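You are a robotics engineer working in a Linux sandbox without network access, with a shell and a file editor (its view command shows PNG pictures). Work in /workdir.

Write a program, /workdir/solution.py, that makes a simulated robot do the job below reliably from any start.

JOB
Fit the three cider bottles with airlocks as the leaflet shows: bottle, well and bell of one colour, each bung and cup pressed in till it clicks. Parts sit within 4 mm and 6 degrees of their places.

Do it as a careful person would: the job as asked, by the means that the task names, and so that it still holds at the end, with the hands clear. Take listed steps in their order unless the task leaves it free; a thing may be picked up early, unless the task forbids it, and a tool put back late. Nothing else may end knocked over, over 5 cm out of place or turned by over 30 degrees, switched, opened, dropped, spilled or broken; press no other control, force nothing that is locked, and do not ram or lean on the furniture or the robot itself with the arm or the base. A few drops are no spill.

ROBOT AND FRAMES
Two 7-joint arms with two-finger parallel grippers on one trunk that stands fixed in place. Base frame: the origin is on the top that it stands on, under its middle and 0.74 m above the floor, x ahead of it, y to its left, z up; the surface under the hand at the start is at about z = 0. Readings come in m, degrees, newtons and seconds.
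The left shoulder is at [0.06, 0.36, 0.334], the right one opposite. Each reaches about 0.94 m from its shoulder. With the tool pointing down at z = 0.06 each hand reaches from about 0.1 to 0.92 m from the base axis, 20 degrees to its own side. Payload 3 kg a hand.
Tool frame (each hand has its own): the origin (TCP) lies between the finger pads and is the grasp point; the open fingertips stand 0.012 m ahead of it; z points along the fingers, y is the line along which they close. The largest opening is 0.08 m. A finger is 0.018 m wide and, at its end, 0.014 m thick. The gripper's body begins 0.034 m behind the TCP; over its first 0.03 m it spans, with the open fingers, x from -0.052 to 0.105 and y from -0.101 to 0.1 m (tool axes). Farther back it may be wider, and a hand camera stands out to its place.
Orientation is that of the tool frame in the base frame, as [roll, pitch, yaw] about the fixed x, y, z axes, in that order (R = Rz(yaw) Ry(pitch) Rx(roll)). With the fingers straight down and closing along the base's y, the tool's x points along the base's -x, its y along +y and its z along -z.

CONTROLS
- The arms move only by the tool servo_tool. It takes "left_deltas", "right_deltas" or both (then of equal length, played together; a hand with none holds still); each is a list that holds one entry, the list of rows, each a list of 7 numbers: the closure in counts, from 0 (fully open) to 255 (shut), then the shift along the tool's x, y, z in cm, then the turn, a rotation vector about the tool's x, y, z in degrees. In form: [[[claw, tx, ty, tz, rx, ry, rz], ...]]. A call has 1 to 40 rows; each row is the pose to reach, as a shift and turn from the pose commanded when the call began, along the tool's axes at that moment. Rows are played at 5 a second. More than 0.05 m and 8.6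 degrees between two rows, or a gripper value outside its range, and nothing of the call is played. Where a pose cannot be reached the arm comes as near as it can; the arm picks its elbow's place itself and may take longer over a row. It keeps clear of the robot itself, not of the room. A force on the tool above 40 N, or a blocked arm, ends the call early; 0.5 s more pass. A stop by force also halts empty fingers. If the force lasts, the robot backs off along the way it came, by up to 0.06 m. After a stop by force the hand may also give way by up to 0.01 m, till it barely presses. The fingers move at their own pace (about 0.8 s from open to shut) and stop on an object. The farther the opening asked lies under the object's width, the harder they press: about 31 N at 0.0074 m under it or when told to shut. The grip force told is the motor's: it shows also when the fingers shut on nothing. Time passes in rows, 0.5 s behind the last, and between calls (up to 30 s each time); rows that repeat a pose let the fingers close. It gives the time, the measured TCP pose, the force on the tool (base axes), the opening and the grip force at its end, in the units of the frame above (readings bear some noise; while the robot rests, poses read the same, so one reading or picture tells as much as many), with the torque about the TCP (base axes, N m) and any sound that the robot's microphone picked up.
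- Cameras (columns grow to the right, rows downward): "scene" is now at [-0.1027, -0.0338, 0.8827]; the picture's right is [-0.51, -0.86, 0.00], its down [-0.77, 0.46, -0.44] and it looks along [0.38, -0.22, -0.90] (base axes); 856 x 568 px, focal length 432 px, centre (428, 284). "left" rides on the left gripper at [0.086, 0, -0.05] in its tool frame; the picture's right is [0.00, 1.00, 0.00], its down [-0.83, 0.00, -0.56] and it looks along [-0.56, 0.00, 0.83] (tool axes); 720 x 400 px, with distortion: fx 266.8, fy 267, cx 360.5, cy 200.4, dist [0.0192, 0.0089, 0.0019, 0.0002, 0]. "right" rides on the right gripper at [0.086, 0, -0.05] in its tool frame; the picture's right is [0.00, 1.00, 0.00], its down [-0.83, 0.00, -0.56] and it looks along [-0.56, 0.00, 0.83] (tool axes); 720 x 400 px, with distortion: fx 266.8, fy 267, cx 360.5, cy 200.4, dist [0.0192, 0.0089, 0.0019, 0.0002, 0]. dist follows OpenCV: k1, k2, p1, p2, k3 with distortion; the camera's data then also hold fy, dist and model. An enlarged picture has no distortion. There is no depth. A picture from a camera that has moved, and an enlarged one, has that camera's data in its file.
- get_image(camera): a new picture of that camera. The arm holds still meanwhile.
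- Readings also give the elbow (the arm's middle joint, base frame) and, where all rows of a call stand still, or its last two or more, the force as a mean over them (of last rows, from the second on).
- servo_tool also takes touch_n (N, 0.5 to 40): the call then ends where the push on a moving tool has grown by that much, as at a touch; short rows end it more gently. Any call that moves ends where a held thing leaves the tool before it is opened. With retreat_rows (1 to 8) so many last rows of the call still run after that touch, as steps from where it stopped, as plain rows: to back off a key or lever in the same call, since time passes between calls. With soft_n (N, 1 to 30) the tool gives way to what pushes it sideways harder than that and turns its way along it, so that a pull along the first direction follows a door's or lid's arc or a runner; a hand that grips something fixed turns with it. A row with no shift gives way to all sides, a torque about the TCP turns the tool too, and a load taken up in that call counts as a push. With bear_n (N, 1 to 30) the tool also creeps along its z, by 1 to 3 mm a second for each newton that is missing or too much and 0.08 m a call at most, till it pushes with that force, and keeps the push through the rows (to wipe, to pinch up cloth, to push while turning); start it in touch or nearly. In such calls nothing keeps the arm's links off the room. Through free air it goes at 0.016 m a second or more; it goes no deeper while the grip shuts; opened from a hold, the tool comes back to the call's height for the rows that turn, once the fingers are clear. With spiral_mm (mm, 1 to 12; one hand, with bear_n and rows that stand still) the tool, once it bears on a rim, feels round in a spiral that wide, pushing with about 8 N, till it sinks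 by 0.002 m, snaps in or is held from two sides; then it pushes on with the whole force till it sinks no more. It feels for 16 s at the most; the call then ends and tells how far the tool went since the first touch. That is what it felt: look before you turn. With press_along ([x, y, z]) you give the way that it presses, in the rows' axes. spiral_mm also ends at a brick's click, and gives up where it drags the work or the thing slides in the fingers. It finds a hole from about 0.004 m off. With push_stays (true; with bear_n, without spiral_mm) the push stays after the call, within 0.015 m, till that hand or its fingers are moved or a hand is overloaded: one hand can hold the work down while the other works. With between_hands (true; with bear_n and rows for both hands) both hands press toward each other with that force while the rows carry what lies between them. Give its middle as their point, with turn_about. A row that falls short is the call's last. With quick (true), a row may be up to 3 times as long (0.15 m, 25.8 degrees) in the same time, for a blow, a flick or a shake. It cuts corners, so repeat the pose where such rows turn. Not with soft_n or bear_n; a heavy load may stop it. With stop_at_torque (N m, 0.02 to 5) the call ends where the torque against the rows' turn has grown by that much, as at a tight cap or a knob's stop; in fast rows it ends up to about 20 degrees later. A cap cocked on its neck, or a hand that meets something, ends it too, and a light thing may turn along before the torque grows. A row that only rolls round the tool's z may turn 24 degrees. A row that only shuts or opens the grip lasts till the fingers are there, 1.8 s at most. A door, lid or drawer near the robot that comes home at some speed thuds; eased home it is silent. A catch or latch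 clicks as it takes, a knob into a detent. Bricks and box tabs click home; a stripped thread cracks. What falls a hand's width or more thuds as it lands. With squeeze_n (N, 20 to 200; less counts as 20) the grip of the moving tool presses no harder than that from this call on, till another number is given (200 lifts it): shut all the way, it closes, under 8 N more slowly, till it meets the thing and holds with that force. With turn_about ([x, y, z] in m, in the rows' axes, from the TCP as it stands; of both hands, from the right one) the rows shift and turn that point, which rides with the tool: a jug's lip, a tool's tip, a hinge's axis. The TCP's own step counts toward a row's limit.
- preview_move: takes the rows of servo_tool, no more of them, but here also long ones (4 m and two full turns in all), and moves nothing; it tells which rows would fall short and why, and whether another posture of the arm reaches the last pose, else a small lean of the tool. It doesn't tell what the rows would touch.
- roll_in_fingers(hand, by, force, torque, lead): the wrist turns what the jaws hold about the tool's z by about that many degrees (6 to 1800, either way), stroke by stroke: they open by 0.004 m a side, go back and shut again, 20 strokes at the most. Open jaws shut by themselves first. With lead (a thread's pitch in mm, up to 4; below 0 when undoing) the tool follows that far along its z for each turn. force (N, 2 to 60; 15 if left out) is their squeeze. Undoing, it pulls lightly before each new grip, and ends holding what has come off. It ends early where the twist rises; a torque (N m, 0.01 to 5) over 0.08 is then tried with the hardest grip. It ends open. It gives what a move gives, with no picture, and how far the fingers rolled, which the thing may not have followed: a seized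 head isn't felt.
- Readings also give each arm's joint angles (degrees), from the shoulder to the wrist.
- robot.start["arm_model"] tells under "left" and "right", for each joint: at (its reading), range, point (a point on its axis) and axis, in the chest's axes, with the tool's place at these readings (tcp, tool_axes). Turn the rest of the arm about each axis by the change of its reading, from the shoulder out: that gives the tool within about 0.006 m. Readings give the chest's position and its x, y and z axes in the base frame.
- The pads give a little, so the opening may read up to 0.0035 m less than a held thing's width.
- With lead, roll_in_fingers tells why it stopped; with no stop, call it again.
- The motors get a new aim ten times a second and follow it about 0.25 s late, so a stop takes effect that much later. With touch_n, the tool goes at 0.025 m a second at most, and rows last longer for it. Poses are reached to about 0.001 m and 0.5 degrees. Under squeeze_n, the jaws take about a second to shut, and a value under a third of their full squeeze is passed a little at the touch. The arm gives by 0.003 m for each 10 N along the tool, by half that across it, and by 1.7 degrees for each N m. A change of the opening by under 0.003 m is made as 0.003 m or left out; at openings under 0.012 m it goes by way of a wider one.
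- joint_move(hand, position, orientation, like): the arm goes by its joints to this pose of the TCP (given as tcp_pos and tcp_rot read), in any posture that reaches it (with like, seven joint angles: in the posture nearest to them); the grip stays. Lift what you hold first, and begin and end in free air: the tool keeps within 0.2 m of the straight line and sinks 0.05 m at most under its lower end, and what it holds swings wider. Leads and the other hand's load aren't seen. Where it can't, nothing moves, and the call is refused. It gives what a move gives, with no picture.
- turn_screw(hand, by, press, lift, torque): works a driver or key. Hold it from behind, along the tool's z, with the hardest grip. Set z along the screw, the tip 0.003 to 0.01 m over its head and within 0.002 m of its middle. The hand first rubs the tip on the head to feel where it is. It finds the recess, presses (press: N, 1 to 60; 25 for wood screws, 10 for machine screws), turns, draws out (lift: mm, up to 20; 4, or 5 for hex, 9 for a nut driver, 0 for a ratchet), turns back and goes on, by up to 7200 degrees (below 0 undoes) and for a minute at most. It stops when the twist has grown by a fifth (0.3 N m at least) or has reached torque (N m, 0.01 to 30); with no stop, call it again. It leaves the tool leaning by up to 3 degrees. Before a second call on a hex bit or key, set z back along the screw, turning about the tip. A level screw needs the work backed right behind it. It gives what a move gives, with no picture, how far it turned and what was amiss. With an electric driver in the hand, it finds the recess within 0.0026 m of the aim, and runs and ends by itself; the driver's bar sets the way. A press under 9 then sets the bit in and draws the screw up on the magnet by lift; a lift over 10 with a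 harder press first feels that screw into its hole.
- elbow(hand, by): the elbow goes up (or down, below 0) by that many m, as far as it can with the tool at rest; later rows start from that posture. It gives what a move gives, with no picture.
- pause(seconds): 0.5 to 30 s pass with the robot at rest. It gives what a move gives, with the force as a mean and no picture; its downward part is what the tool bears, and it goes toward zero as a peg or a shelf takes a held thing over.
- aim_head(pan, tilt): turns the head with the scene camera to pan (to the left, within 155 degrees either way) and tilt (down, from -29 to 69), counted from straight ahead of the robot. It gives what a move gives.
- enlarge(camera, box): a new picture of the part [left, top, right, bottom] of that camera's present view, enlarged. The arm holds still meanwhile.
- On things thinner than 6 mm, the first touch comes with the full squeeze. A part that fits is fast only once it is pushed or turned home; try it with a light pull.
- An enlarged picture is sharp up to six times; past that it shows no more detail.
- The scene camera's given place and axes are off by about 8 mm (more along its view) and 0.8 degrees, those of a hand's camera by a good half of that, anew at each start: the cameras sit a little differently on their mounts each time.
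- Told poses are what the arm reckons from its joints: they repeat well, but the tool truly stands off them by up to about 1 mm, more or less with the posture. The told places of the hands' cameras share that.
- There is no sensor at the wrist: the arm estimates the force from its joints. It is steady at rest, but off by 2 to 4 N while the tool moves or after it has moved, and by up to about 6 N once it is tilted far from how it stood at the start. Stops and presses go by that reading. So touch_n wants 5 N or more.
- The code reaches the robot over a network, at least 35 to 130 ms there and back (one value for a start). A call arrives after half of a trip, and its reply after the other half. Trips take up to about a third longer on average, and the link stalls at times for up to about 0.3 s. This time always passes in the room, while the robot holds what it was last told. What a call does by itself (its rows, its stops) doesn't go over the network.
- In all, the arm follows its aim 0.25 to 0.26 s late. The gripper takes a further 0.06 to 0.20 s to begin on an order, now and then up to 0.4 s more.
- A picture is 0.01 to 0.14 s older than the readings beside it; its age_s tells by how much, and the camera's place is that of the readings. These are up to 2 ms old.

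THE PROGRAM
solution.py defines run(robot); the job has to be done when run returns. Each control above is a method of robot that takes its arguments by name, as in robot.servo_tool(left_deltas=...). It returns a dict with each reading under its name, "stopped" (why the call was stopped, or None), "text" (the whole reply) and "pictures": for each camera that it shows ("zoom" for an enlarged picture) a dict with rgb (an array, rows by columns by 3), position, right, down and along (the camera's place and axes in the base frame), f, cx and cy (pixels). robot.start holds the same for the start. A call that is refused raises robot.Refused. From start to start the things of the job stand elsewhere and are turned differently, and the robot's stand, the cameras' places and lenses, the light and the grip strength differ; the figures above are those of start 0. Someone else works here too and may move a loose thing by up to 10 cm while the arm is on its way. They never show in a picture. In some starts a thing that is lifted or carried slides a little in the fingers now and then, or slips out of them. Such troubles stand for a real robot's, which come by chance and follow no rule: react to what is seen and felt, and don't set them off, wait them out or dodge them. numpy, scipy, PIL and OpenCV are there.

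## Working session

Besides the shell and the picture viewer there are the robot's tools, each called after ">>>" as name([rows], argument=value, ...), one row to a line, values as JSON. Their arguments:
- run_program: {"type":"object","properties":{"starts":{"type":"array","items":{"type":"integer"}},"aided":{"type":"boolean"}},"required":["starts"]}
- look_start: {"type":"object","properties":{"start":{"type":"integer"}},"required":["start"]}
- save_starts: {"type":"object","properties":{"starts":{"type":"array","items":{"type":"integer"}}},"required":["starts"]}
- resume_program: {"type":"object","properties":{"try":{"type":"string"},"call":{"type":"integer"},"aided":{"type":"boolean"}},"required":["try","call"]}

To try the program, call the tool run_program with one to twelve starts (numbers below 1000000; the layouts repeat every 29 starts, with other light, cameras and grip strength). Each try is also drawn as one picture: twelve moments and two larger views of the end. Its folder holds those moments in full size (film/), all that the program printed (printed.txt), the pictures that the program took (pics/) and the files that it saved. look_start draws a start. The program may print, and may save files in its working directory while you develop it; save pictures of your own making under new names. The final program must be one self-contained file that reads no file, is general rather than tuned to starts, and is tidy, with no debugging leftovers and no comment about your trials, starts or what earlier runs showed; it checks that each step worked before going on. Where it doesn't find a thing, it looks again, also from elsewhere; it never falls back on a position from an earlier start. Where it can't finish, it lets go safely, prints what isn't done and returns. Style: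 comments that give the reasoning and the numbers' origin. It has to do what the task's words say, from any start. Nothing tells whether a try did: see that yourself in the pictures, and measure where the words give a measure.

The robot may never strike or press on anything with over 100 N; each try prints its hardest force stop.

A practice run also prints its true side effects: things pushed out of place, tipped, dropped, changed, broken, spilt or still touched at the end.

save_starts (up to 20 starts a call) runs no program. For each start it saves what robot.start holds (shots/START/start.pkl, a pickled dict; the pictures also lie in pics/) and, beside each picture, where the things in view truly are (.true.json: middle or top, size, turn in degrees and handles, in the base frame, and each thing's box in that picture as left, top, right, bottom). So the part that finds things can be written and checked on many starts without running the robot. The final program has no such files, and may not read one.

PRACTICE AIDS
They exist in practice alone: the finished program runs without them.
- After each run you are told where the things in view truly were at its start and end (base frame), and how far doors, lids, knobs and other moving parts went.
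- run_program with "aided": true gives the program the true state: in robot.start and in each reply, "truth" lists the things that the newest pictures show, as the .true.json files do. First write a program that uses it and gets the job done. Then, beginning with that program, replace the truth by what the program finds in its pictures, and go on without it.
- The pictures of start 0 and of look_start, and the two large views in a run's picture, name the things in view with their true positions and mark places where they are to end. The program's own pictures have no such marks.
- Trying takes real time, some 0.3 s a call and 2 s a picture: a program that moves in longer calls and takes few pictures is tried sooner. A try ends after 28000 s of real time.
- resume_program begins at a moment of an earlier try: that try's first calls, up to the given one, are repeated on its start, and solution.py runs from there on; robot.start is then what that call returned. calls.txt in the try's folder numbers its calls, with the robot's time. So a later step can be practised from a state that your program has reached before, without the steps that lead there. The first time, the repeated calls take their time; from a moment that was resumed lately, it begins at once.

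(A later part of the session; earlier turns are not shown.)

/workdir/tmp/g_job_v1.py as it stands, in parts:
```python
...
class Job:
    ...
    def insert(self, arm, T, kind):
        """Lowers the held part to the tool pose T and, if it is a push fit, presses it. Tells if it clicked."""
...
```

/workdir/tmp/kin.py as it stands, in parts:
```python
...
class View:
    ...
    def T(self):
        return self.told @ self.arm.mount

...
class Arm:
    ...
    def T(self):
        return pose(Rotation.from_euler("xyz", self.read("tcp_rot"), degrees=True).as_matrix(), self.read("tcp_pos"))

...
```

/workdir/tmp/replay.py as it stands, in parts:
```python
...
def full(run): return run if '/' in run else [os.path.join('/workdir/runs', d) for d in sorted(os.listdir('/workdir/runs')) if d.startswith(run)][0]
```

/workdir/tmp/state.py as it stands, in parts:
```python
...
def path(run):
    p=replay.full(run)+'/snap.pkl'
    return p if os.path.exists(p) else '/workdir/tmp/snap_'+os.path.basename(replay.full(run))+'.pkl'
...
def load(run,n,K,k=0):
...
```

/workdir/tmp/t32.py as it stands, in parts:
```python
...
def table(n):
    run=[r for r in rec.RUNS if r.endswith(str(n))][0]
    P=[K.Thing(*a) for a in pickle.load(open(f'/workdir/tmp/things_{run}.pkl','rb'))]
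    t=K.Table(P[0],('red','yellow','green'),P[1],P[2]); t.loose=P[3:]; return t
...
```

```bash
cd /workdir; cat src/dev_main.py src/dev_rec.py src/dev_snap.py; grep -n "MOVE\|TROUBLE\|enter" runs/035_start332/dev.txt | cut -c1-200 | head -70
```

```text
def _truth(rec, part):
    ts = [t for t in (getattr(rec, 'seen', None) or []) if part.kind in t['name'] and (not part.colour or part.colour in t['name'])]
    if not ts:
        return ''
    t = min(ts, key=lambda t: np.linalg.norm(np.array(t.get('middle', t.get('centre'))) - part.centre))
    c = np.array(t.get('middle', t.get('centre')))
    return f"err {np.round((part.centre - c) * 1000, 1)} tilt {angle_between(part.axis, UP):.1f}/{t.get('tilt')}"


_job = []
def _snap(tag):
    if len(_job) == 1: _job.append(open('snap.pkl', 'wb'))
    if _job: snapshot(_job[0], _job[0].robot.n, tag, _job[1])


def _wrap(name, after, snap=False):
    f = getattr(Job, name)
    def g(self, *a, **k):
        if snap: _snap(name)
        r = f(self, *a, **k)
        dev(f'[{self.robot.n}] t={self.arms["left"].readings["t"]:.0f}', name, after(self, r, *a))
        return r
    setattr(Job, name, g)


def _sup(s, arm, v): return fit(arm.carried, [v], (0.0005,), (1e-5,) * 6)[1]
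def _slant(T): return round(math.degrees(math.atan2(T[0, 2], -T[2, 2])))
def _height(T): return round(1000 * apply(np.linalg.inv(T), PAD * UP)[2], 1)
_wrap('survey', lambda s, r: [(str(p), np.round(p.centre, 3).tolist(), round(angle_between(p.axis, UP))) for p in s.table.loose])
_wrap('hunt', lambda s, r, *a: f'missing {s.table.missing()} cpu {time.process_time():.0f}', True)
_wrap('relocate', lambda s, r, p, v, *a: f'{r} {_truth(s.robot, r)} sup {fit(r, v, (0.0007,), (1e-5,) * 6)[1]:.2f}', True)
_wrap('held', lambda s, r, arm, v: f'{"SLIP " * (arm.hold.T is arm.load.T)}sup {_sup(s, arm, v):.2f} slant {_slant(arm.load.T)} h {_height(arm.load.T)} y {arm.load.T[1, 3] * 1000:.1f}/{arm.load.T[1, 2]:.2f} w {arm.opening:.4f} g {arm.read("grip_force")} {_truth(s.robot, arm.carried)}', True)
_wrap('proud', lambda s, r, kind, colour, v, *a: f'{kind} {colour} {None if r is None else round(r * 1000, 1)} sup {s.table.measure(kind, colour, v)[1]:.2f} col {colour_match(s.table.seated[kind, colour], v, []) if v else 0:.2f} {_truth(s.robot, s.table.seated[kind, colour])}', True)
_wrap('enter', lambda s, r, arm, T: f'{r} short {np.round((arm.T[:3, 3] - T[:3, 3]) * 1000, 1)} F {arm.force}')
_wrap('press_home', lambda s, r, *a: r)
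_wrap('line_up', lambda s, r, arm, c: (lambda b: b and f'base {_truth(s.robot, b)}')(s.table.seat(arm.load.kind, c)[1]))
_press = Arm.press
def _pr(self, force, floor):
    n = self.robot.n; _press(self, force, floor)
    dev(f'[{self.robot.n}] press {force} steps {self.robot.n - n} above floor {(self.T[2, 3] - floor) * 1000:.1f} F {self.force}')
Arm.press = _pr
_transfer = Job.transfer
def _tr(self, move, colour=None):
    _snap('move')
    dev(f'[{self.robot.n}] MOVE {move.part} {move.goal.pushed and f'PUSHES {move.goal.pushed} by {np.round(move.goal.sweep, 3)} ' or ''}at {np.round(move.part.centre, 3)} tilt {angle_between(move.part.axis, UP):.0f} -> {colour or np.round(move.place.T[:3, 3], 3)} {move.side} cost {move.cost:.1f} slant {_slant(move.pick.hold.T)} h {_height(move.pick.hold.T)} cpu {time.process_time():.0f}')
    return _transfer(self, move, colour)
Job.transfer = _tr


_init = Trouble.__init__
def _ti(self, text, near=None):
    _init(self, text, near)
    if _dev: dev('TROUBLE', text, near); _snap(text)
Trouble.__init__ = _ti


def run(robot):
    _job[:] = [Job(Recorder(robot))]
    _job[0].run()


import pickle, time
np.set_printoptions(precision=4, suppress=True, linewidth=170)
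_dev = []
def dev(*a):
    if not _dev: _dev.append(open('dev.txt', 'w'))
    print(*a, file=_dev[0], flush=True)
class Recorder:
    def __init__(s, robot):
        s.r = robot; s.Refused = robot.Refused; s.start = robot.start; s.f = open('log.pkl', 'wb'); s.n = 0; s.seen = None
        s.dump(('start', {}, robot.start))
    def dump(s, e):
        name, k, r = e
        if isinstance(r, dict):
            r = dict(r); r['pictures'] = {c: {a: b for a, b in p.items() if a != 'rgb'} for c, p in r.get('pictures', {}).items()}
        pickle.dump((name, k, r), s.f); s.f.flush()
    def __getattr__(s, name):
        def f(**k):
            s.n += 1
            try: r = getattr(s.r, name)(**k)
            except s.Refused as e:
                s.dump((name, k, str(e))); dev(f'[{s.n}] REFUSED', name, e); raise
            s.dump((name, k, r)); s.last = r
            if r.get('truth'): s.seen = r['truth']
            ex = [l for l in r['text'].split('\n') if l and not l.startswith(('left_', 'right_', 'chest', 'head', 't:', 'stops so far', 'left joints', 'right joints'))]
            if ex and name not in ('enlarge', 'get_image') and ex != ['every row is in reach']: dev(f'[{s.n}]', name, [e.replace('the force on the tool changed by as much as was asked', 'TOUCH').split('; the commanded')[0] for e in ex])
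            return r
        return f
def snapshot(job, n, tag, f):
    th = lambda t: t and (t.kind, t.T, t.colour)
    t = job.table
    if t:
        pickle.dump(dict(n=n, tag=tag, colours=t.colours, fixed=[th(x) for x in t.fixed[:3]], loose=[th(x) for x in t.loose],
            seated={k: th(v) for k, v in t.seated.items()}, failed=job.failed, passed=job.passed, active=job.active.side,
            readings={k: v for k, v in job.active.readings.items() if k != 'pictures'},
            arms={s: dict(claw=a.claw, hold=a.hold and tuple(a.hold), load=th(a.load), mount=a.mount, grey=a.grey) for s, a in job.arms.items()}), f); f.flush()
2:[62] MOVE yellow bell at [ 0.211 -0.19   0.018] tilt 77 -> [0.449 0.515 0.023] left cost 2.6 slant -75 h 51.5 cpu 53
12:[109] MOVE bung at [ 0.364 -0.313  0.03 ] tilt 90 -> [ 0.493 -0.506  0.032] right cost 4.5 slant 135 h 1.5 cpu 77
21:[141] MOVE yellow bottle at [0.416 0.09  0.084] tilt 0 -> yellow right cost 0.4 slant 0 h 156.0 cpu 81
32:[169] t=245 enter True short [ 0.1 -0.2  1.9] F [ 0.5 -1.5 -4.6]
34:[172] MOVE red bottle at [0.408 0.315 0.084] tilt 0 -> red left cost 0.7 slant 15 h 156.0 cpu 84
45:[209] t=294 enter True short [ 0.1 -0.1  0.8] F [ 1.5 -0.7 -5.2]
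48:[218] MOVE green bottle at [0.262 0.408 0.084] tilt 0 -> green left cost 0.9 slant 45 h 156.0 cpu 88
59:[249] t=339 enter True short [0.1 0.3 1.1] F [ 1.   0.6 -2.3]
62:[258] MOVE bung at [ 0.473 -0.311  0.016] tilt 0 -> yellow right cost 0.8 slant 0 h 26.5 cpu 92
73:[293] t=392 enter True short [1.  0.6 5.4] F [ 1.4  1.1 -1.7]
77:[302] MOVE bung at [ 0.17  -0.056  0.016] tilt 0 -> red left cost 2.0 slant 0 h 26.5 cpu 95
89:[351] t=454 enter True short [ 0.1 -0.3  7. ] F [ 1.3 -1.1 -3. ]
93:[362] MOVE bung at [ 0.483 -0.506  0.018] tilt 87 -> green right cost 3.3 slant -60 h 26.5 cpu 100
108:[422] t=549 enter False short [ 5.7 -3.4 14.8] F [ 2.8 -0.7  0.3]
117:[442] t=582 enter False short [-3.  -4.5 13.6] F [ 2.5 -1.7  1. ]
126:[462] t=614 enter False short [ 5.1 -1.9 13.9] F [ 1.2 -0.7  3.8]
127:TROUBLE the bung does not find its hole None
128:TROUBLE no way is found for the right arm None
129:TROUBLE no way is found for the right arm None
130:TROUBLE no way is found for the right arm None
131:TROUBLE no way is found for the right arm None
132:TROUBLE no way is found for the right arm None
135:[478] MOVE bung at [0.321 0.279 0.015] tilt 90 -> green left cost 2.4 slant -60 h 26.5 cpu 105
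150:[530] t=713 enter False short [-2.1 -5.4 13.9] F [ 0.7 -1.7  1.8]
156:[548] t=728 enter True short [-0.4  0.1  6.4] F [ 2.9 -0.4  1.1]
160:[556] MOVE cup at [ 0.404 -0.133  0.019] tilt 90 -> yellow left cost 2.6 slant -60 h 66.0 cpu 113
171:[586] t=775 enter True short [ 0.6 -0.3  0.5] F [-1.1  0.3  2.3]
175:[592] MOVE cup at [ 0.456 -0.006  0.019] tilt 90 -> red right cost 2.5 slant 105 h 59.0 cpu 119
186:[636] t=841 enter True short [0.7 0.1 1.9] F [ 3.3 -1.9  4.9]
190:[642] MOVE cup at [ 0.461 -0.123  0.019] tilt 90 -> green left cost 4.8 slant -90 h 45.0 cpu 124
201:[688] t=904 enter True short [-0.1 -0.3  1.4] F [-1.9  1.9  1.5]
205:[694] MOVE yellow bell at [0.42  0.495 0.018] tilt 77 -> yellow left cost 1.0 slant -30 h 54.0 cpu 129
213:TROUBLE the yellow bell has slipped from the fingers [0.454  0.4287 0.132 ]
217:TROUBLE the yellow bell does not sit on its seat [0.2736 0.0011 0.255 ]
219:[942] MOVE red bell at [ 0.166 -0.29   0.028] tilt 0 -> red right cost 4.9 slant 60 h 54.0 cpu 147
230:[984] t=1220 enter True short [0.6 0.6 0.8] F [ 1.6 -0.5  1.7]
232:[987] MOVE green bell at [ 0.201 -0.496  0.024] tilt 128 -> green right cost 4.7 slant -75 h 38.0 cpu 151
246:[1026] t=1285 enter True short [-1.7 -2.2  0. ] F [ 4.  -1.1  2.1]
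251:TROUBLE the yellow bell does not sit on its seat [0.2736 0.0011 0.255 ]
253:TROUBLE a bell is not to be found [0.454  0.4287 0.132 ]
257:TROUBLE the yellow bell does not sit on its seat [0.2736 0.0011 0.255 ]
259:TROUBLE a bell is not to be found [0.454  0.4287 0.132 ]
263:TROUBLE the yellow bell does not sit on its seat [0.2736 0.0011 0.255 ]
265:TROUBLE a bell is not to be found [0.454  0.4287 0.132 ]
269:TROUBLE the yellow bell does not sit on its seat [0.2736 0.0011 0.255 ]
271:TROUBLE a bell is not to be found [0.454  0.4287 0.132 ]
275:TROUBLE the yellow bell does not sit on its seat [0.2736 0.0011 0.255 ]
277:TROUBLE a bell is not to be found [0.454  0.4287 0.132 ]
```

```bash
cd /workdir; sed -n 93,160p runs/035_start332/dev.txt | cut -c1-190; echo; sed -n 205,218p runs/035_start332/dev.txt | cut -c1-190
```

```text
[362] MOVE bung at [ 0.483 -0.506  0.018] tilt 87 -> green right cost 3.3 slant -60 h 26.5 cpu 100
[381] t=489 relocate bung err [-0.5 -3.   1.5] tilt 90.0/90 sup 0.70
[384] t=495 relocate bung err [-0.8 -2.6  1.5] tilt 90.0/90 sup 0.74
[384] t=495 relocate bung err [-0.6 -2.8  1.6] tilt 90.0/90 sup 0.71
[387] t=498 relocate bung err [-0.6 -3.   1.4] tilt 90.0/90 sup 0.71
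[387] t=498 relocate bung err [-0.7 -2.8  1.3] tilt 90.0/90 sup 0.72
[390] t=501 held sup 0.39 slant -60 h 25.9 y 3.2/-0.01 w 0.0219 g 33.6 err [-1.2 -3.2  0.3] tilt 90.1/90
[405] t=519 held sup 0.33 slant -53 h 25.5 y 0.1/0.00 w 0.0219 g 34.3 err [ 1.2  0.3 -1.2] tilt 7.1/0
[408] t=522 held sup 0.32 slant -52 h 25.8 y 0.0/0.01 w 0.0269 g 34.7 err [ 1.9 -0.  -1.2] tilt 0.7/7
[410] t=523 line_up base err [-4.7 -2.1 -0.2] tilt 0.0/0
[411] servo_tool ['stopped in row 5 (right hand): TOUCH']
[415] press 11 steps 4 above floor 8.0 F [ 1.5 -0.8  1.4]
[416] servo_tool ['the right tool went since the first touch: [0.0047, -0.0022, 0.0005]']
[417] servo_tool ['stopped in row 2 (right hand): TOUCH']
[422] press 11 steps 5 above floor 7.8 F [ 2.8 -0.7  0.3]
[422] t=549 enter False short [ 5.7 -3.4 14.8] F [ 2.8 -0.7  0.3]
[425] t=551 held sup 0.32 slant -53 h 25.9 y 0.1/0.01 w 0.0281 g 34.5 err [ 2.  -0.1 -1.5] tilt 0.4/8
[428] t=554 held sup 0.32 slant -56 h 26.6 y -0.1/0.00 w 0.0281 g 33.9 err [ 2.1 -0.1 -1.4] tilt 3.5/7
[430] t=555 line_up base err [-4.2 -3.  -0.1] tilt 0.1/0
[431] servo_tool ['stopped in row 5 (right hand): TOUCH']
[435] press 11 steps 4 above floor 6.8 F [ 2.6 -2.1  1.3]
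[436] servo_tool ['the right tool went since the first touch: [-0.0019, -0.0039, 0.0004]']
[437] servo_tool ['stopped in row 3 (right hand): TOUCH']
[442] press 11 steps 5 above floor 6.6 F [ 2.5 -1.7  1. ]
[442] t=582 enter False short [-3.  -4.5 13.6] F [ 2.5 -1.7  1. ]
[445] t=584 held sup 0.30 slant -58 h 25.1 y 0.6/0.00 w 0.0281 g 33.9 err [ 1.1 -0.4 -0.7] tilt 1.5/4
[448] t=586 held sup 0.28 slant -56 h 25.7 y 0.5/0.00 w 0.0281 g 34.2 err [ 1.2 -0.6 -0.8] tilt 1.2/3
[450] t=588 line_up base err [-2.  -3.4  0.1] tilt 0.0/0
[451] servo_tool ['stopped in row 4 (right hand): TOUCH']
[455] press 11 steps 4 above floor 7.6 F [ 3.8 -2.6  1.5]
[456] servo_tool ['the right tool went since the first touch: [0.0042, -0.0019, 0.0008]']
[457] servo_tool ['stopped in row 3 (right hand): TOUCH']
[462] press 11 steps 5 above floor 6.9 F [ 1.2 -0.7  3.8]
[462] t=614 enter False short [ 5.1 -1.9 13.9] F [ 1.2 -0.7  3.8]
TROUBLE the bung does not find its hole None
TROUBLE no way is found for the right arm None
TROUBLE no way is found for the right arm None
TROUBLE no way is found for the right arm None
TROUBLE no way is found for the right arm None
TROUBLE no way is found for the right arm None
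[472] t=626 held sup 0.62 slant -60 h 25.0 y -0.1/0.00 w 0.0281 g 33.8 err [ 0.  -0.3  1.5] tilt 93.9/94
[478] t=636 relocate bung err [ 0.1 -0.3  1.5] tilt 90.0/90 sup 0.73
[478] MOVE bung at [0.321 0.279 0.015] tilt 90 -> green left cost 2.4 slant -60 h 26.5 cpu 105
[499] t=664 relocate bung err [-0.1  0.   1.5] tilt 90.0/90 sup 0.70
[502] t=668 relocate bung err [-0.5  0.   1.4] tilt 90.0/90 sup 0.72
[502] t=668 relocate bung err [-0.3  0.   1.4] tilt 90.0/90 sup 0.71
[505] t=672 relocate bung err [-0.6  0.   1.4] tilt 90.0/90 sup 0.71
[505] t=672 relocate bung err [-0.5  0.   1.4] tilt 90.0/90 sup 0.73
[508] t=675 held sup 0.42 slant -60 h 26.6 y -0.2/0.00 w 0.0221 g 33.8 err [-0.1 -0.5  0.8] tilt 90.6/90
[515] t=684 held sup 0.31 slant -58 h 27.6 y -0.0/-0.00 w 0.0219 g 34.2 err [ 1.8 -0.1 -0.7] tilt 2.4/0
[518] t=687 held sup 0.53 slant -60 h 27.7 y 0.0/-0.00 w 0.0269 g 34.2 err [ 1.9  0.8 -1.5] tilt 2.4/2
[520] t=688 line_up base err [-2.8 -1.2 -0.2] tilt 0.0/0
[521] servo_tool ['stopped in row 5 (left hand): TOUCH']
[524] press 11 steps 3 above floor 6.9 F [0.8 1.1 2.1]
[525] servo_tool ['the left tool went since the first touch: [-0.0011, -0.0048, 0.0006]']
[526] servo_tool ['stopped in row 2 (left hand): TOUCH']
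[530] press 11 steps 4 above floor 6.9 F [ 0.7 -1.7  1.8]
[530] t=713 enter False short [-2.1 -5.4 13.9] F [ 0.7 -1.7  1.8]
[534] t=716 held sup 0.53 slant -59 h 27.8 y -0.2/0.00 w 0.0281 g 33.6 err [ 1.4  0.8 -1.1] tilt 0.8/0
[537] t=719 held sup 0.57 slant -59 h 27.7 y -0.3/0.00 w 0.0281 g 34.0 err [ 2.2  0.7 -1.4] tilt 0.5/1
[539] t=720 line_up base err [-1.5 -1.3 -0.1] tilt 0.0/0
[540] servo_tool ['stopped in row 5 (left hand): TOUCH']
[548] press 11 steps 8 above floor -0.6 F [ 2.9 -0.4  1.1]
[548] t=728 enter True short [-0.4  0.1  6.4] F [ 2.9 -0.4  1.1]
[552] servo_tool ['heard: snap']
[553] press 30 steps 5 above floor 4.9 F [ 0.5 -1.7  2.6]
[556] t=735 proud bung green -0.5 sup 0.75 col 0.77 err [-0.2  0.1 -0.5] tilt 1.3/1
[556] MOVE cup at [ 0.404 -0.133  0.019] tilt 90 -> yellow left cost 2.6 slant -60 h 66.0 cpu 113

[694] MOVE yellow bell at [0.42  0.495 0.018] tilt 77 -> yellow left cost 1.0 slant -30 h 54.0 cpu 129
[703] t=921 relocate yellow bell err [-0.  -0.4  0.1] tilt 77.0/75 sup 0.68
[706] t=926 relocate yellow bell err [-0.1 -0.2  0.1] tilt 77.0/75 sup 0.68
[706] t=926 relocate yellow bell err [-0.1 -0.3  0.1] tilt 77.0/75 sup 0.68
[709] t=929 relocate yellow bell err [ 0.  -0.3  0.2] tilt 77.0/76 sup 0.66
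[709] t=929 relocate yellow bell err [-0.  -0.3  0.2] tilt 77.0/76 sup 0.67
[712] t=932 held sup 0.65 slant -30 h 53.2 y -0.2/0.00 w 0.0168 g 34.0 err [ 0.1 -0.1  0.2] tilt 76.6/76
[713] joint_move ['stopped (left hand): the held thing left the tool']
TROUBLE the yellow bell has slipped from the fingers [0.454  0.4287 0.132 ]
[932] t=1157 proud bell yellow None sup 0.29 col 0.00 err [-394.4  -68.9  234. ] tilt 0.0/75
[936] t=1160 proud bell yellow None sup 0.34 col 0.08 err [-394.4  -68.9  234. ] tilt 0.0/75
[942] t=1166 proud bell yellow None sup 0.28 col 0.00 err [-394.4  -68.9  234. ] tilt 0.0/75
TROUBLE the yellow bell does not sit on its seat [0.2736 0.0011 0.255 ]
[942] t=1166 hunt missing [('bell', 'yellow')] cpu 146
```

```bash
cd /workdir; grep -n "MOVE\|TROUBLE\|enter" runs/035_start334/dev.txt | cut -c1-170 | sed -n 6,40p; cat tmp/u2.py; cat tmp/state.py
```

```text
41:[194] MOVE yellow bottle at [0.268 0.388 0.083] tilt 0 -> yellow left cost 0.8 slant 45 h 156.0 cpu 70
52:[225] t=299 enter True short [-0.3  0.1  1.5] F [-0.2 -1.6 -5.9]
54:[228] MOVE bung at [ 0.474 -0.122  0.016] tilt 0 -> red left cost 0.7 slant 0 h 26.5 cpu 73
65:[255] t=337 enter True short [ 0.7 -0.2  5.4] F [-1.4 -1.8 -2.7]
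69:[264] MOVE bung at [0.48  0.551 0.016] tilt 0 -> green left cost 0.8 slant 30 h 26.5 cpu 77
71:TROUBLE the bung is no longer where it was [0.4802 0.5514 0.0161]
73:[286] MOVE bung at [ 0.179 -0.2    0.016] tilt 0 -> yellow left cost 1.0 slant 15 h 26.5 cpu 81
84:[320] t=411 enter True short [0.1 0.  6.9] F [-0.2 -0.4 -2.2]
88:[329] MOVE bung at [0.534 0.54  0.015] tilt 90 -> green left cost 2.3 slant 90 h 26.5 cpu 84
103:[368] t=477 enter False short [ 6.2 -2.6 17.1] F [-1.3  4.4 -6.8]
112:[388] t=512 enter False short [ 5.6 -2.3 17.1] F [-2.3  2.4 -6.9]
121:[406] t=543 enter False short [ 5.7 -1.7 16.8] F [-0.8  3.  -7. ]
122:TROUBLE the bung does not find its hole None
123:TROUBLE no way is found for the left arm None
124:TROUBLE no way is found for the left arm None
125:TROUBLE no way is found for the left arm None
126:TROUBLE no way is found for the left arm None
127:TROUBLE no way is found for the left arm None
130:[422] MOVE bung at [0.345 0.417 0.015] tilt 90 -> green left cost 1.9 slant -45 h 26.5 cpu 88
142:[458] t=608 enter True short [-0.  1.  7.] F [ 2.  -0.6 -6.9]
146:[467] MOVE cup at [ 0.441 -0.308  0.019] tilt 90 -> yellow right cost 1.2 slant -45 h 52.0 cpu 92
157:[502] t=664 enter True short [-0.2  0.2  0.5] F [-2.3  0.4  3.7]
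161:[509] MOVE cup at [ 0.496 -0.235  0.02 ] tilt 90 -> red right cost 1.4 slant -60 h 52.0 cpu 96
172:[541] t=710 enter True short [-0.4  0.5  0.3] F [-2.5 -0.7  2.8]
176:[547] MOVE cup at [0.156 0.003 0.019] tilt 90 -> green left cost 4.5 slant -90 h 52.0 cpu 101
184:TROUBLE the cup has slipped from the fingers [0.3338 0.404  0.3101]
186:[600] MOVE cup at [0.457 0.288 0.02 ] tilt 63 -> green left cost 1.0 slant 75 h 52.0 cpu 108
188:TROUBLE the cup lies otherwise than planned for None
189:[606] MOVE cup at [0.437 0.271 0.02 ] tilt 63 -> green left cost 1.1 slant -30 h 59.0 cpu 109
200:[636] t=830 enter True short [ 0.  -0.1  2.1] F [ 1.3  1.1 -2.9]
204:[643] MOVE red bell at [0.364 0.011 0.028] tilt 0 -> red left cost 1.2 slant -30 h 54.0 cpu 114
218:[678] t=896 enter True short [ 3.8 -3.1 -0.4] F [ 0.2  0.8 -2.8]
220:[681] MOVE green bell at [ 0.295 -0.3    0.028] tilt 0 -> green left cost 1.3 slant 30 h 54.0 cpu 119
231:[713] t=943 enter True short [ 0.4  0.  -0.9] F [ 1.  -1.1  0. ]
233:[716] MOVE yellow bell at [0.175 0.177 0.028] tilt 0 -> yellow right cost 4.4 slant 0 h 51.5 cpu 123
import sys; sys.path.insert(0,'/workdir/tmp')
import kin as K, state, numpy as np, mont, cv2
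run,lo,hi=sys.argv[1],int(sys.argv[2]),int(sys.argv[3])
j=state.load(run,lo,K) if len(sys.argv)<5 else None
import rec,replay,glob,os
L=rec.load(replay.full(run),rgb=False)
files=sorted(glob.glob(replay.full(run)+'/pics/*.png'),key=lambda f:int(os.path.basename(f).split('_')[0]))[3:]
out=[]
for n,(name,k,r) in enumerate(L[1:],1):
    if isinstance(r,dict):
        fn=[files.pop(0) for c in r['pictures']]
        if name=='enlarge' and lo<=n<=hi: out.append((n,fn[0]))
print([n for n,_ in out]); out=out[:12]
mont.mont([cv2.imread(f) for _,f in out],3 if len(out)>4 else 2,*((480,267) if len(out)>4 else (640,356)),labels=[n for n,_ in out])
"""state.py RUN : replay and write snap.pkl;  load(run, n, K) -> Job at that snapshot"""
import sys, os, pickle; sys.path.insert(0,'/workdir/tmp')
import rec, replay, numpy as np
def path(run):
    p=replay.full(run)+'/snap.pkl'
    return p if os.path.exists(p) else '/workdir/tmp/snap_'+os.path.basename(replay.full(run))+'.pkl'
def make(run,stop=None):
    d=replay.full(run); m=replay.module(d+'/solution.py'); m.dev=lambda *a:None
    ns={'pickle':pickle}; exec(open('/workdir/src/dev_snap.py').read(),ns); f=open(path(run),'wb')
    R=replay.Rep(rec.load(d),stop); job=m.Job(R)
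    tr=m.Job.transfer
    def t(s,*a): ns['snapshot'](s,R.n,'move',f); return tr(s,*a)
    m.Job.transfer=t; init=m.Trouble.__init__
    def i(s,text,near=None): init(s,text,near); ns['snapshot'](job,R.n,text,f)
    m.Trouble.__init__=i
    try: job.run()
    except replay.End as e: print(run,e)
def snaps(run):
    f=open(path(run),'rb'); out=[]
    while True:
        try: out.append(pickle.load(f))
        except EOFError: return out
def load(run,n,K,k=0):
    s=[x for x in snaps(run) if x['n']>=n][k]; print('snapshot',s['n'],s['tag'])
    job=K.Job(type('R',(),{'start':s['readings']})); th=lambda a:a and K.Thing(*a)
    F=[th(a) for a in s['fixed']]; t=job.table=K.Table(F[0],s['colours'],F[1],F[2])
    t.loose=[th(a) for a in s['loose']]; t.seated={k:th(v) for k,v in s['seated'].items()}
    job.failed,job.passed,job.active=s['failed'],s['passed'],job.arms[s['active']]
    for side,a in s['arms'].items():
        arm=job.arms[side]; arm.claw,arm.hold,arm.load,arm.mount,arm.grey=a['claw'],a['hold'] and K.Hold(*a['hold']),th(a['load']),a['mount'],a['grey']
    return job
def views(run,job,K,lo,hi):
    L=rec.load(replay.full(run),rgb=False); import glob,cv2
    files=sorted(glob.glob(replay.full(run)+'/pics/*.png'),key=lambda f:int(os.path.basename(f).split('_')[0]))[3:]
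    R=dict(L[0][2]); V=[]
    for n,(name,k,r) in enumerate(L[1:],1):
        if not isinstance(r,dict): continue
        fn=[files.pop(0) for c in r['pictures']]
        if name=='enlarge' and lo<=n<=hi:
            arms={s:K.Arm(None,s,dict(R)) for s in K.SIDES}; a=arms[k['camera']]; a.mount,a.grey=job.arms[a.side].mount,job.arms[a.side].grey
            p=dict(r['pictures']['zoom'],rgb=np.ascontiguousarray(cv2.imread(fn[0])[:,:,::-1]))
            body=np.concatenate([K.POST.balls]+[K.body_balls(b.side,b.q,K.hand_balls(b.opening)) for b in arms.values()])
            if p['f']>1.1*K.FOCAL: body=body[np.linalg.norm(body[:,:3]-(a.T@K.CAMERA)[:3,3],axis=1)-body[:,3]<.25]
            v=K.View(p,a,body); v.n,v.file=n,fn[0]; V.append(v)
        elif name not in('enlarge','preview_move'): R.update(r)
    return V
if __name__=='__main__':
    for r in sys.argv[1:]: make(r)
```

```bash
cd /workdir/tmp; export OMP_NUM_THREADS=1 OPENBLAS_NUM_THREADS=1; grep -n "proud bottle" ../runs/035_start332/dev.txt | cut -c1-150; sed -n 88,121p ../runs/035_start334/dev.txt | cut -c1-150; python u2.py 035_start332 404 409 x; cat d8.py; sed -n 1,268p ../src/e_vision.py | grep -n "^def \|^class "
```

```text
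33:[172] t=248 proud bottle yellow 0.0 sup 0.61 col 1.00 err [-1.6 -2.8  0. ] tilt 0.1/0
46:[212] t=297 proud bottle red None sup 0.69 col 0.60 err [ 0.5 -0.3  0.8] tilt 0.3/0
47:[218] t=303 proud bottle red -0.0 sup 0.62 col 1.00 err [-3.  -0.5 -0. ] tilt 0.0/0
60:[252] t=342 proud bottle green None sup 0.72 col 0.00 err [1.  0.4 1.1] tilt 0.2/0
61:[258] t=347 proud bottle green 0.1 sup 0.63 col 1.00 err [-2.8 -0.   0.1] tilt 0.1/0
[329] MOVE bung at [0.534 0.54  0.015] tilt 90 -> green left cost 2.3 slant 90 h 26.5 cpu 84
[337] t=428 relocate bung err [-1.2  0.8  1.4] tilt 90.0/90 sup 0.72
[340] t=433 relocate bung err [-0.9  0.7  1.4] tilt 90.0/90 sup 0.75
[340] t=433 relocate bung err [-1.   0.8  1.4] tilt 90.0/90 sup 0.72
[343] t=436 relocate bung err [-1.2  0.4  1.3] tilt 90.0/90 sup 0.74
[343] t=436 relocate bung err [-0.8  0.5  1.2] tilt 90.0/90 sup 0.74
[346] t=439 held sup 0.58 slant 90 h 26.4 y -0.0/0.00 w 0.0229 g 32.2 err [-1.4  0.9  1.1] tilt 90.0/90
[353] t=448 held sup 0.57 slant 87 h 27.7 y 0.2/0.00 w 0.0229 g 32.3 err [0.7 2.4 1.5] tilt 2.9/3
[356] t=451 held sup 0.79 slant 87 h 27.3 y 0.0/-0.00 w 0.0276 g 31.6 err [1.3 2.5 1.7] tilt 0.2/0
[358] t=452 line_up base err [-3.2 -1.2  0. ] tilt 0.0/0
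[359] servo_tool ['stopped in row 4 (left hand): TOUCH']
[362] press 11 steps 3 above floor 9.9 F [-2.   3.4 -8.1]
[363] servo_tool ['the left tool went since the first touch: [0.0046, -0.0025, 0.0009]']
[364] servo_tool ['stopped in row 2 (left hand): TOUCH']
[368] press 11 steps 4 above floor 10.1 F [-1.3  4.4 -6.8]
[368] t=477 enter False short [ 6.2 -2.6 17.1] F [-1.3  4.4 -6.8]
[373] t=482 held sup 0.80 slant 87 h 27.3 y 0.1/0.00 w 0.0281 g 31.6 err [1.6 1.7 1.4] tilt 0.3/0
[376] t=485 held sup 0.78 slant 87 h 27.6 y 0.0/0.00 w 0.0281 g 31.5 err [1.8 2.  2. ] tilt 0.1/0
[378] t=486 line_up base err [-2.8 -2.5 -0. ] tilt 0.0/0
[379] servo_tool ['stopped in row 4 (left hand): TOUCH']
[382] press 11 steps 3 above floor 9.9 F [-0.8  3.6 -6.8]
[383] servo_tool ['the left tool went since the first touch: [0.0047, -0.0024, 0.0009]']
[384] servo_tool ['stopped in row 3 (left hand): TOUCH']
[388] press 11 steps 4 above floor 10.1 F [-2.3  2.4 -6.9]
[388] t=512 enter False short [ 5.6 -2.3 17.1] F [-2.3  2.4 -6.9]
[391] t=514 held sup 0.77 slant 87 h 27.6 y 0.3/0.00 w 0.0281 g 32.0 err [0.8 1.8 1.4] tilt 0.3/0
[394] t=516 held sup 0.77 slant 87 h 27.5 y 0.3/0.00 w 0.0281 g 32.0 err [1.7 1.9 2.1] tilt 0.2/0
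[396] t=518 line_up base err [-3.1 -4.9  0. ] tilt 0.1/0
[397] servo_tool ['stopped in row 4 (left hand): TOUCH']
[400] press 11 steps 3 above floor 9.8 F [-1.3  3.7 -7.3]
[401] servo_tool ['the left tool went since the first touch: [0.0048, -0.0022, 0.0009]']
[402] servo_tool ['stopped in row 2 (left hand): TOUCH']
[406] press 11 steps 4 above floor 9.8 F [-0.8  3.  -7. ]
[406] t=543 enter False short [ 5.7 -1.7 16.8] F [-0.8  3.  -7. ]
[405, 408]
"""d8.py RUN x y z r ranges.. : crops round a point in the views of the call ranges"""
import sys,time,pickle; sys.path.insert(0,'/workdir/tmp')
import kin as K, numpy as np, state, rec, cv2
from kin import *
run=sys.argv[1]; c=np.array(list(map(float,sys.argv[2:5]))); r=float(sys.argv[5]); j=state.load(run,0,K); ims=[]
for a in sys.argv[6:]:
    lo,hi=map(int,a.split('-'))
    for v in state.views(run,j,K,lo,hi):
        uv=v.project(c[None])[0]
        if 0<uv[0]<v.rgb.shape[1] and 0<uv[1]<v.rgb.shape[0]:
            im=rec.draw(K,v,[],260,(c,r)); cv2.putText(im,str(v.n),(3,14),0,.5,(0,255,255),1); ims.append(cv2.resize(im,(260,260)))
ims=ims[:20]; ims+=[0*ims[0]]*(-len(ims)%5)
cv2.imwrite('m.jpg',np.vstack([np.hstack(ims[k:k+5]) for k in range(0,len(ims),5)]))
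7:def ramp(value, low, high):
11:def lightness(value):
16:def sample(image, uv):
22:class View:
80:def grid(centre, half, cell):
86:def mean_seen(values):
92:def peaks(score, apart, count, least):
102:def grey_of(view):
111:def find_wells(view, centre, half):
137:class Contour:
176:def nudged(T, change, about):
182:def fit(thing, views, sigmas, leeway, others=(), axes=np.eye(3)):
215:def find_tcp(views):
230:def calibrate(rack, views):
```

View /workdir/tmp/m.jpg

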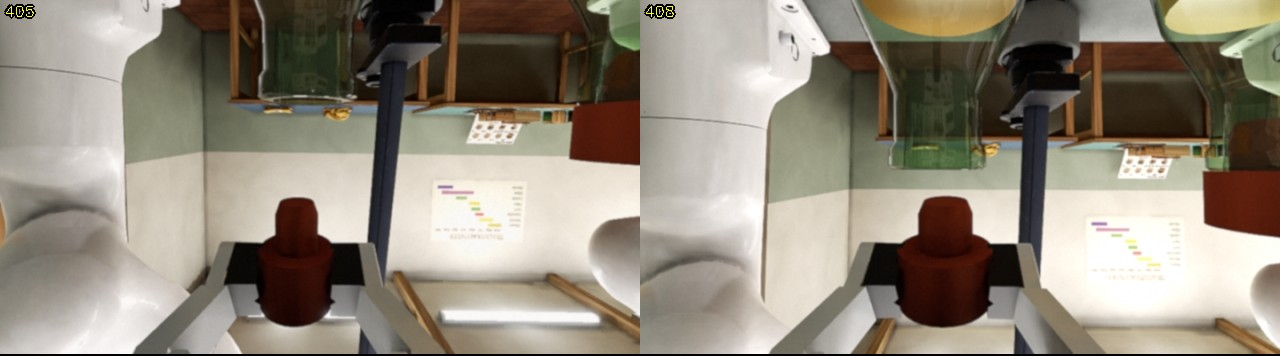

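```bash
cd /workdir/tmp; export OMP_NUM_THREADS=1 OPENBLAS_NUM_THREADS=1; cat > d22.py <<'E'
import sys; sys.path.insert(0,'/workdir/tmp')
import kin as K, numpy as np, state, rec, replay
run=sys.argv[1]; name=sys.argv[2]
j=state.load(run,700,K)
for t in j.table.fixed[:3]: print(t.kind, np.round(t.T[:3,3],3), np.round(np.degrees(np.arctan2(t.T[1,0],t.T[0,0]))))
L=rec.load(replay.full(run),rgb=False); last=None
for n,(nm,k,r) in enumerate(L):
    if isinstance(r,dict) and r.get('truth') and n>=int(sys.argv[3]):
        for t in r['truth']:
            if all(w in t['name'] for w in name.split()):
                c=np.round(t.get('middle',t.get('centre')),3).tolist()
                if c!=last: print(n,nm,c,t.get('tilt'),t.get('box'))
                last=c
E
python d22.py 035_start332 "yellow bell" 705; python d8.py 035_start332 0.668 0.07 0.02 0.12 713-932
```

```text
snapshot 703 relocate
rack [ 0.27  -0.001  0.   ] 0.0
leaflet [0.588 0.05  0.003] 4.0
board [ 0.333 -0.332  0.   ] -1.0
705 servo_tool [0.421, 0.496, 0.018] 75 None
710 servo_tool [0.42, 0.496, 0.018] 76 None
711 servo_tool [0.421, 0.496, 0.098] 76 None
713 joint_move [0.641, 0.277, 0.023] 105 None
714 joint_move [0.674, 0.068, 0.021] 77 None
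715 joint_move [0.668, 0.07, 0.021] 75 None
snapshot 62 move
```

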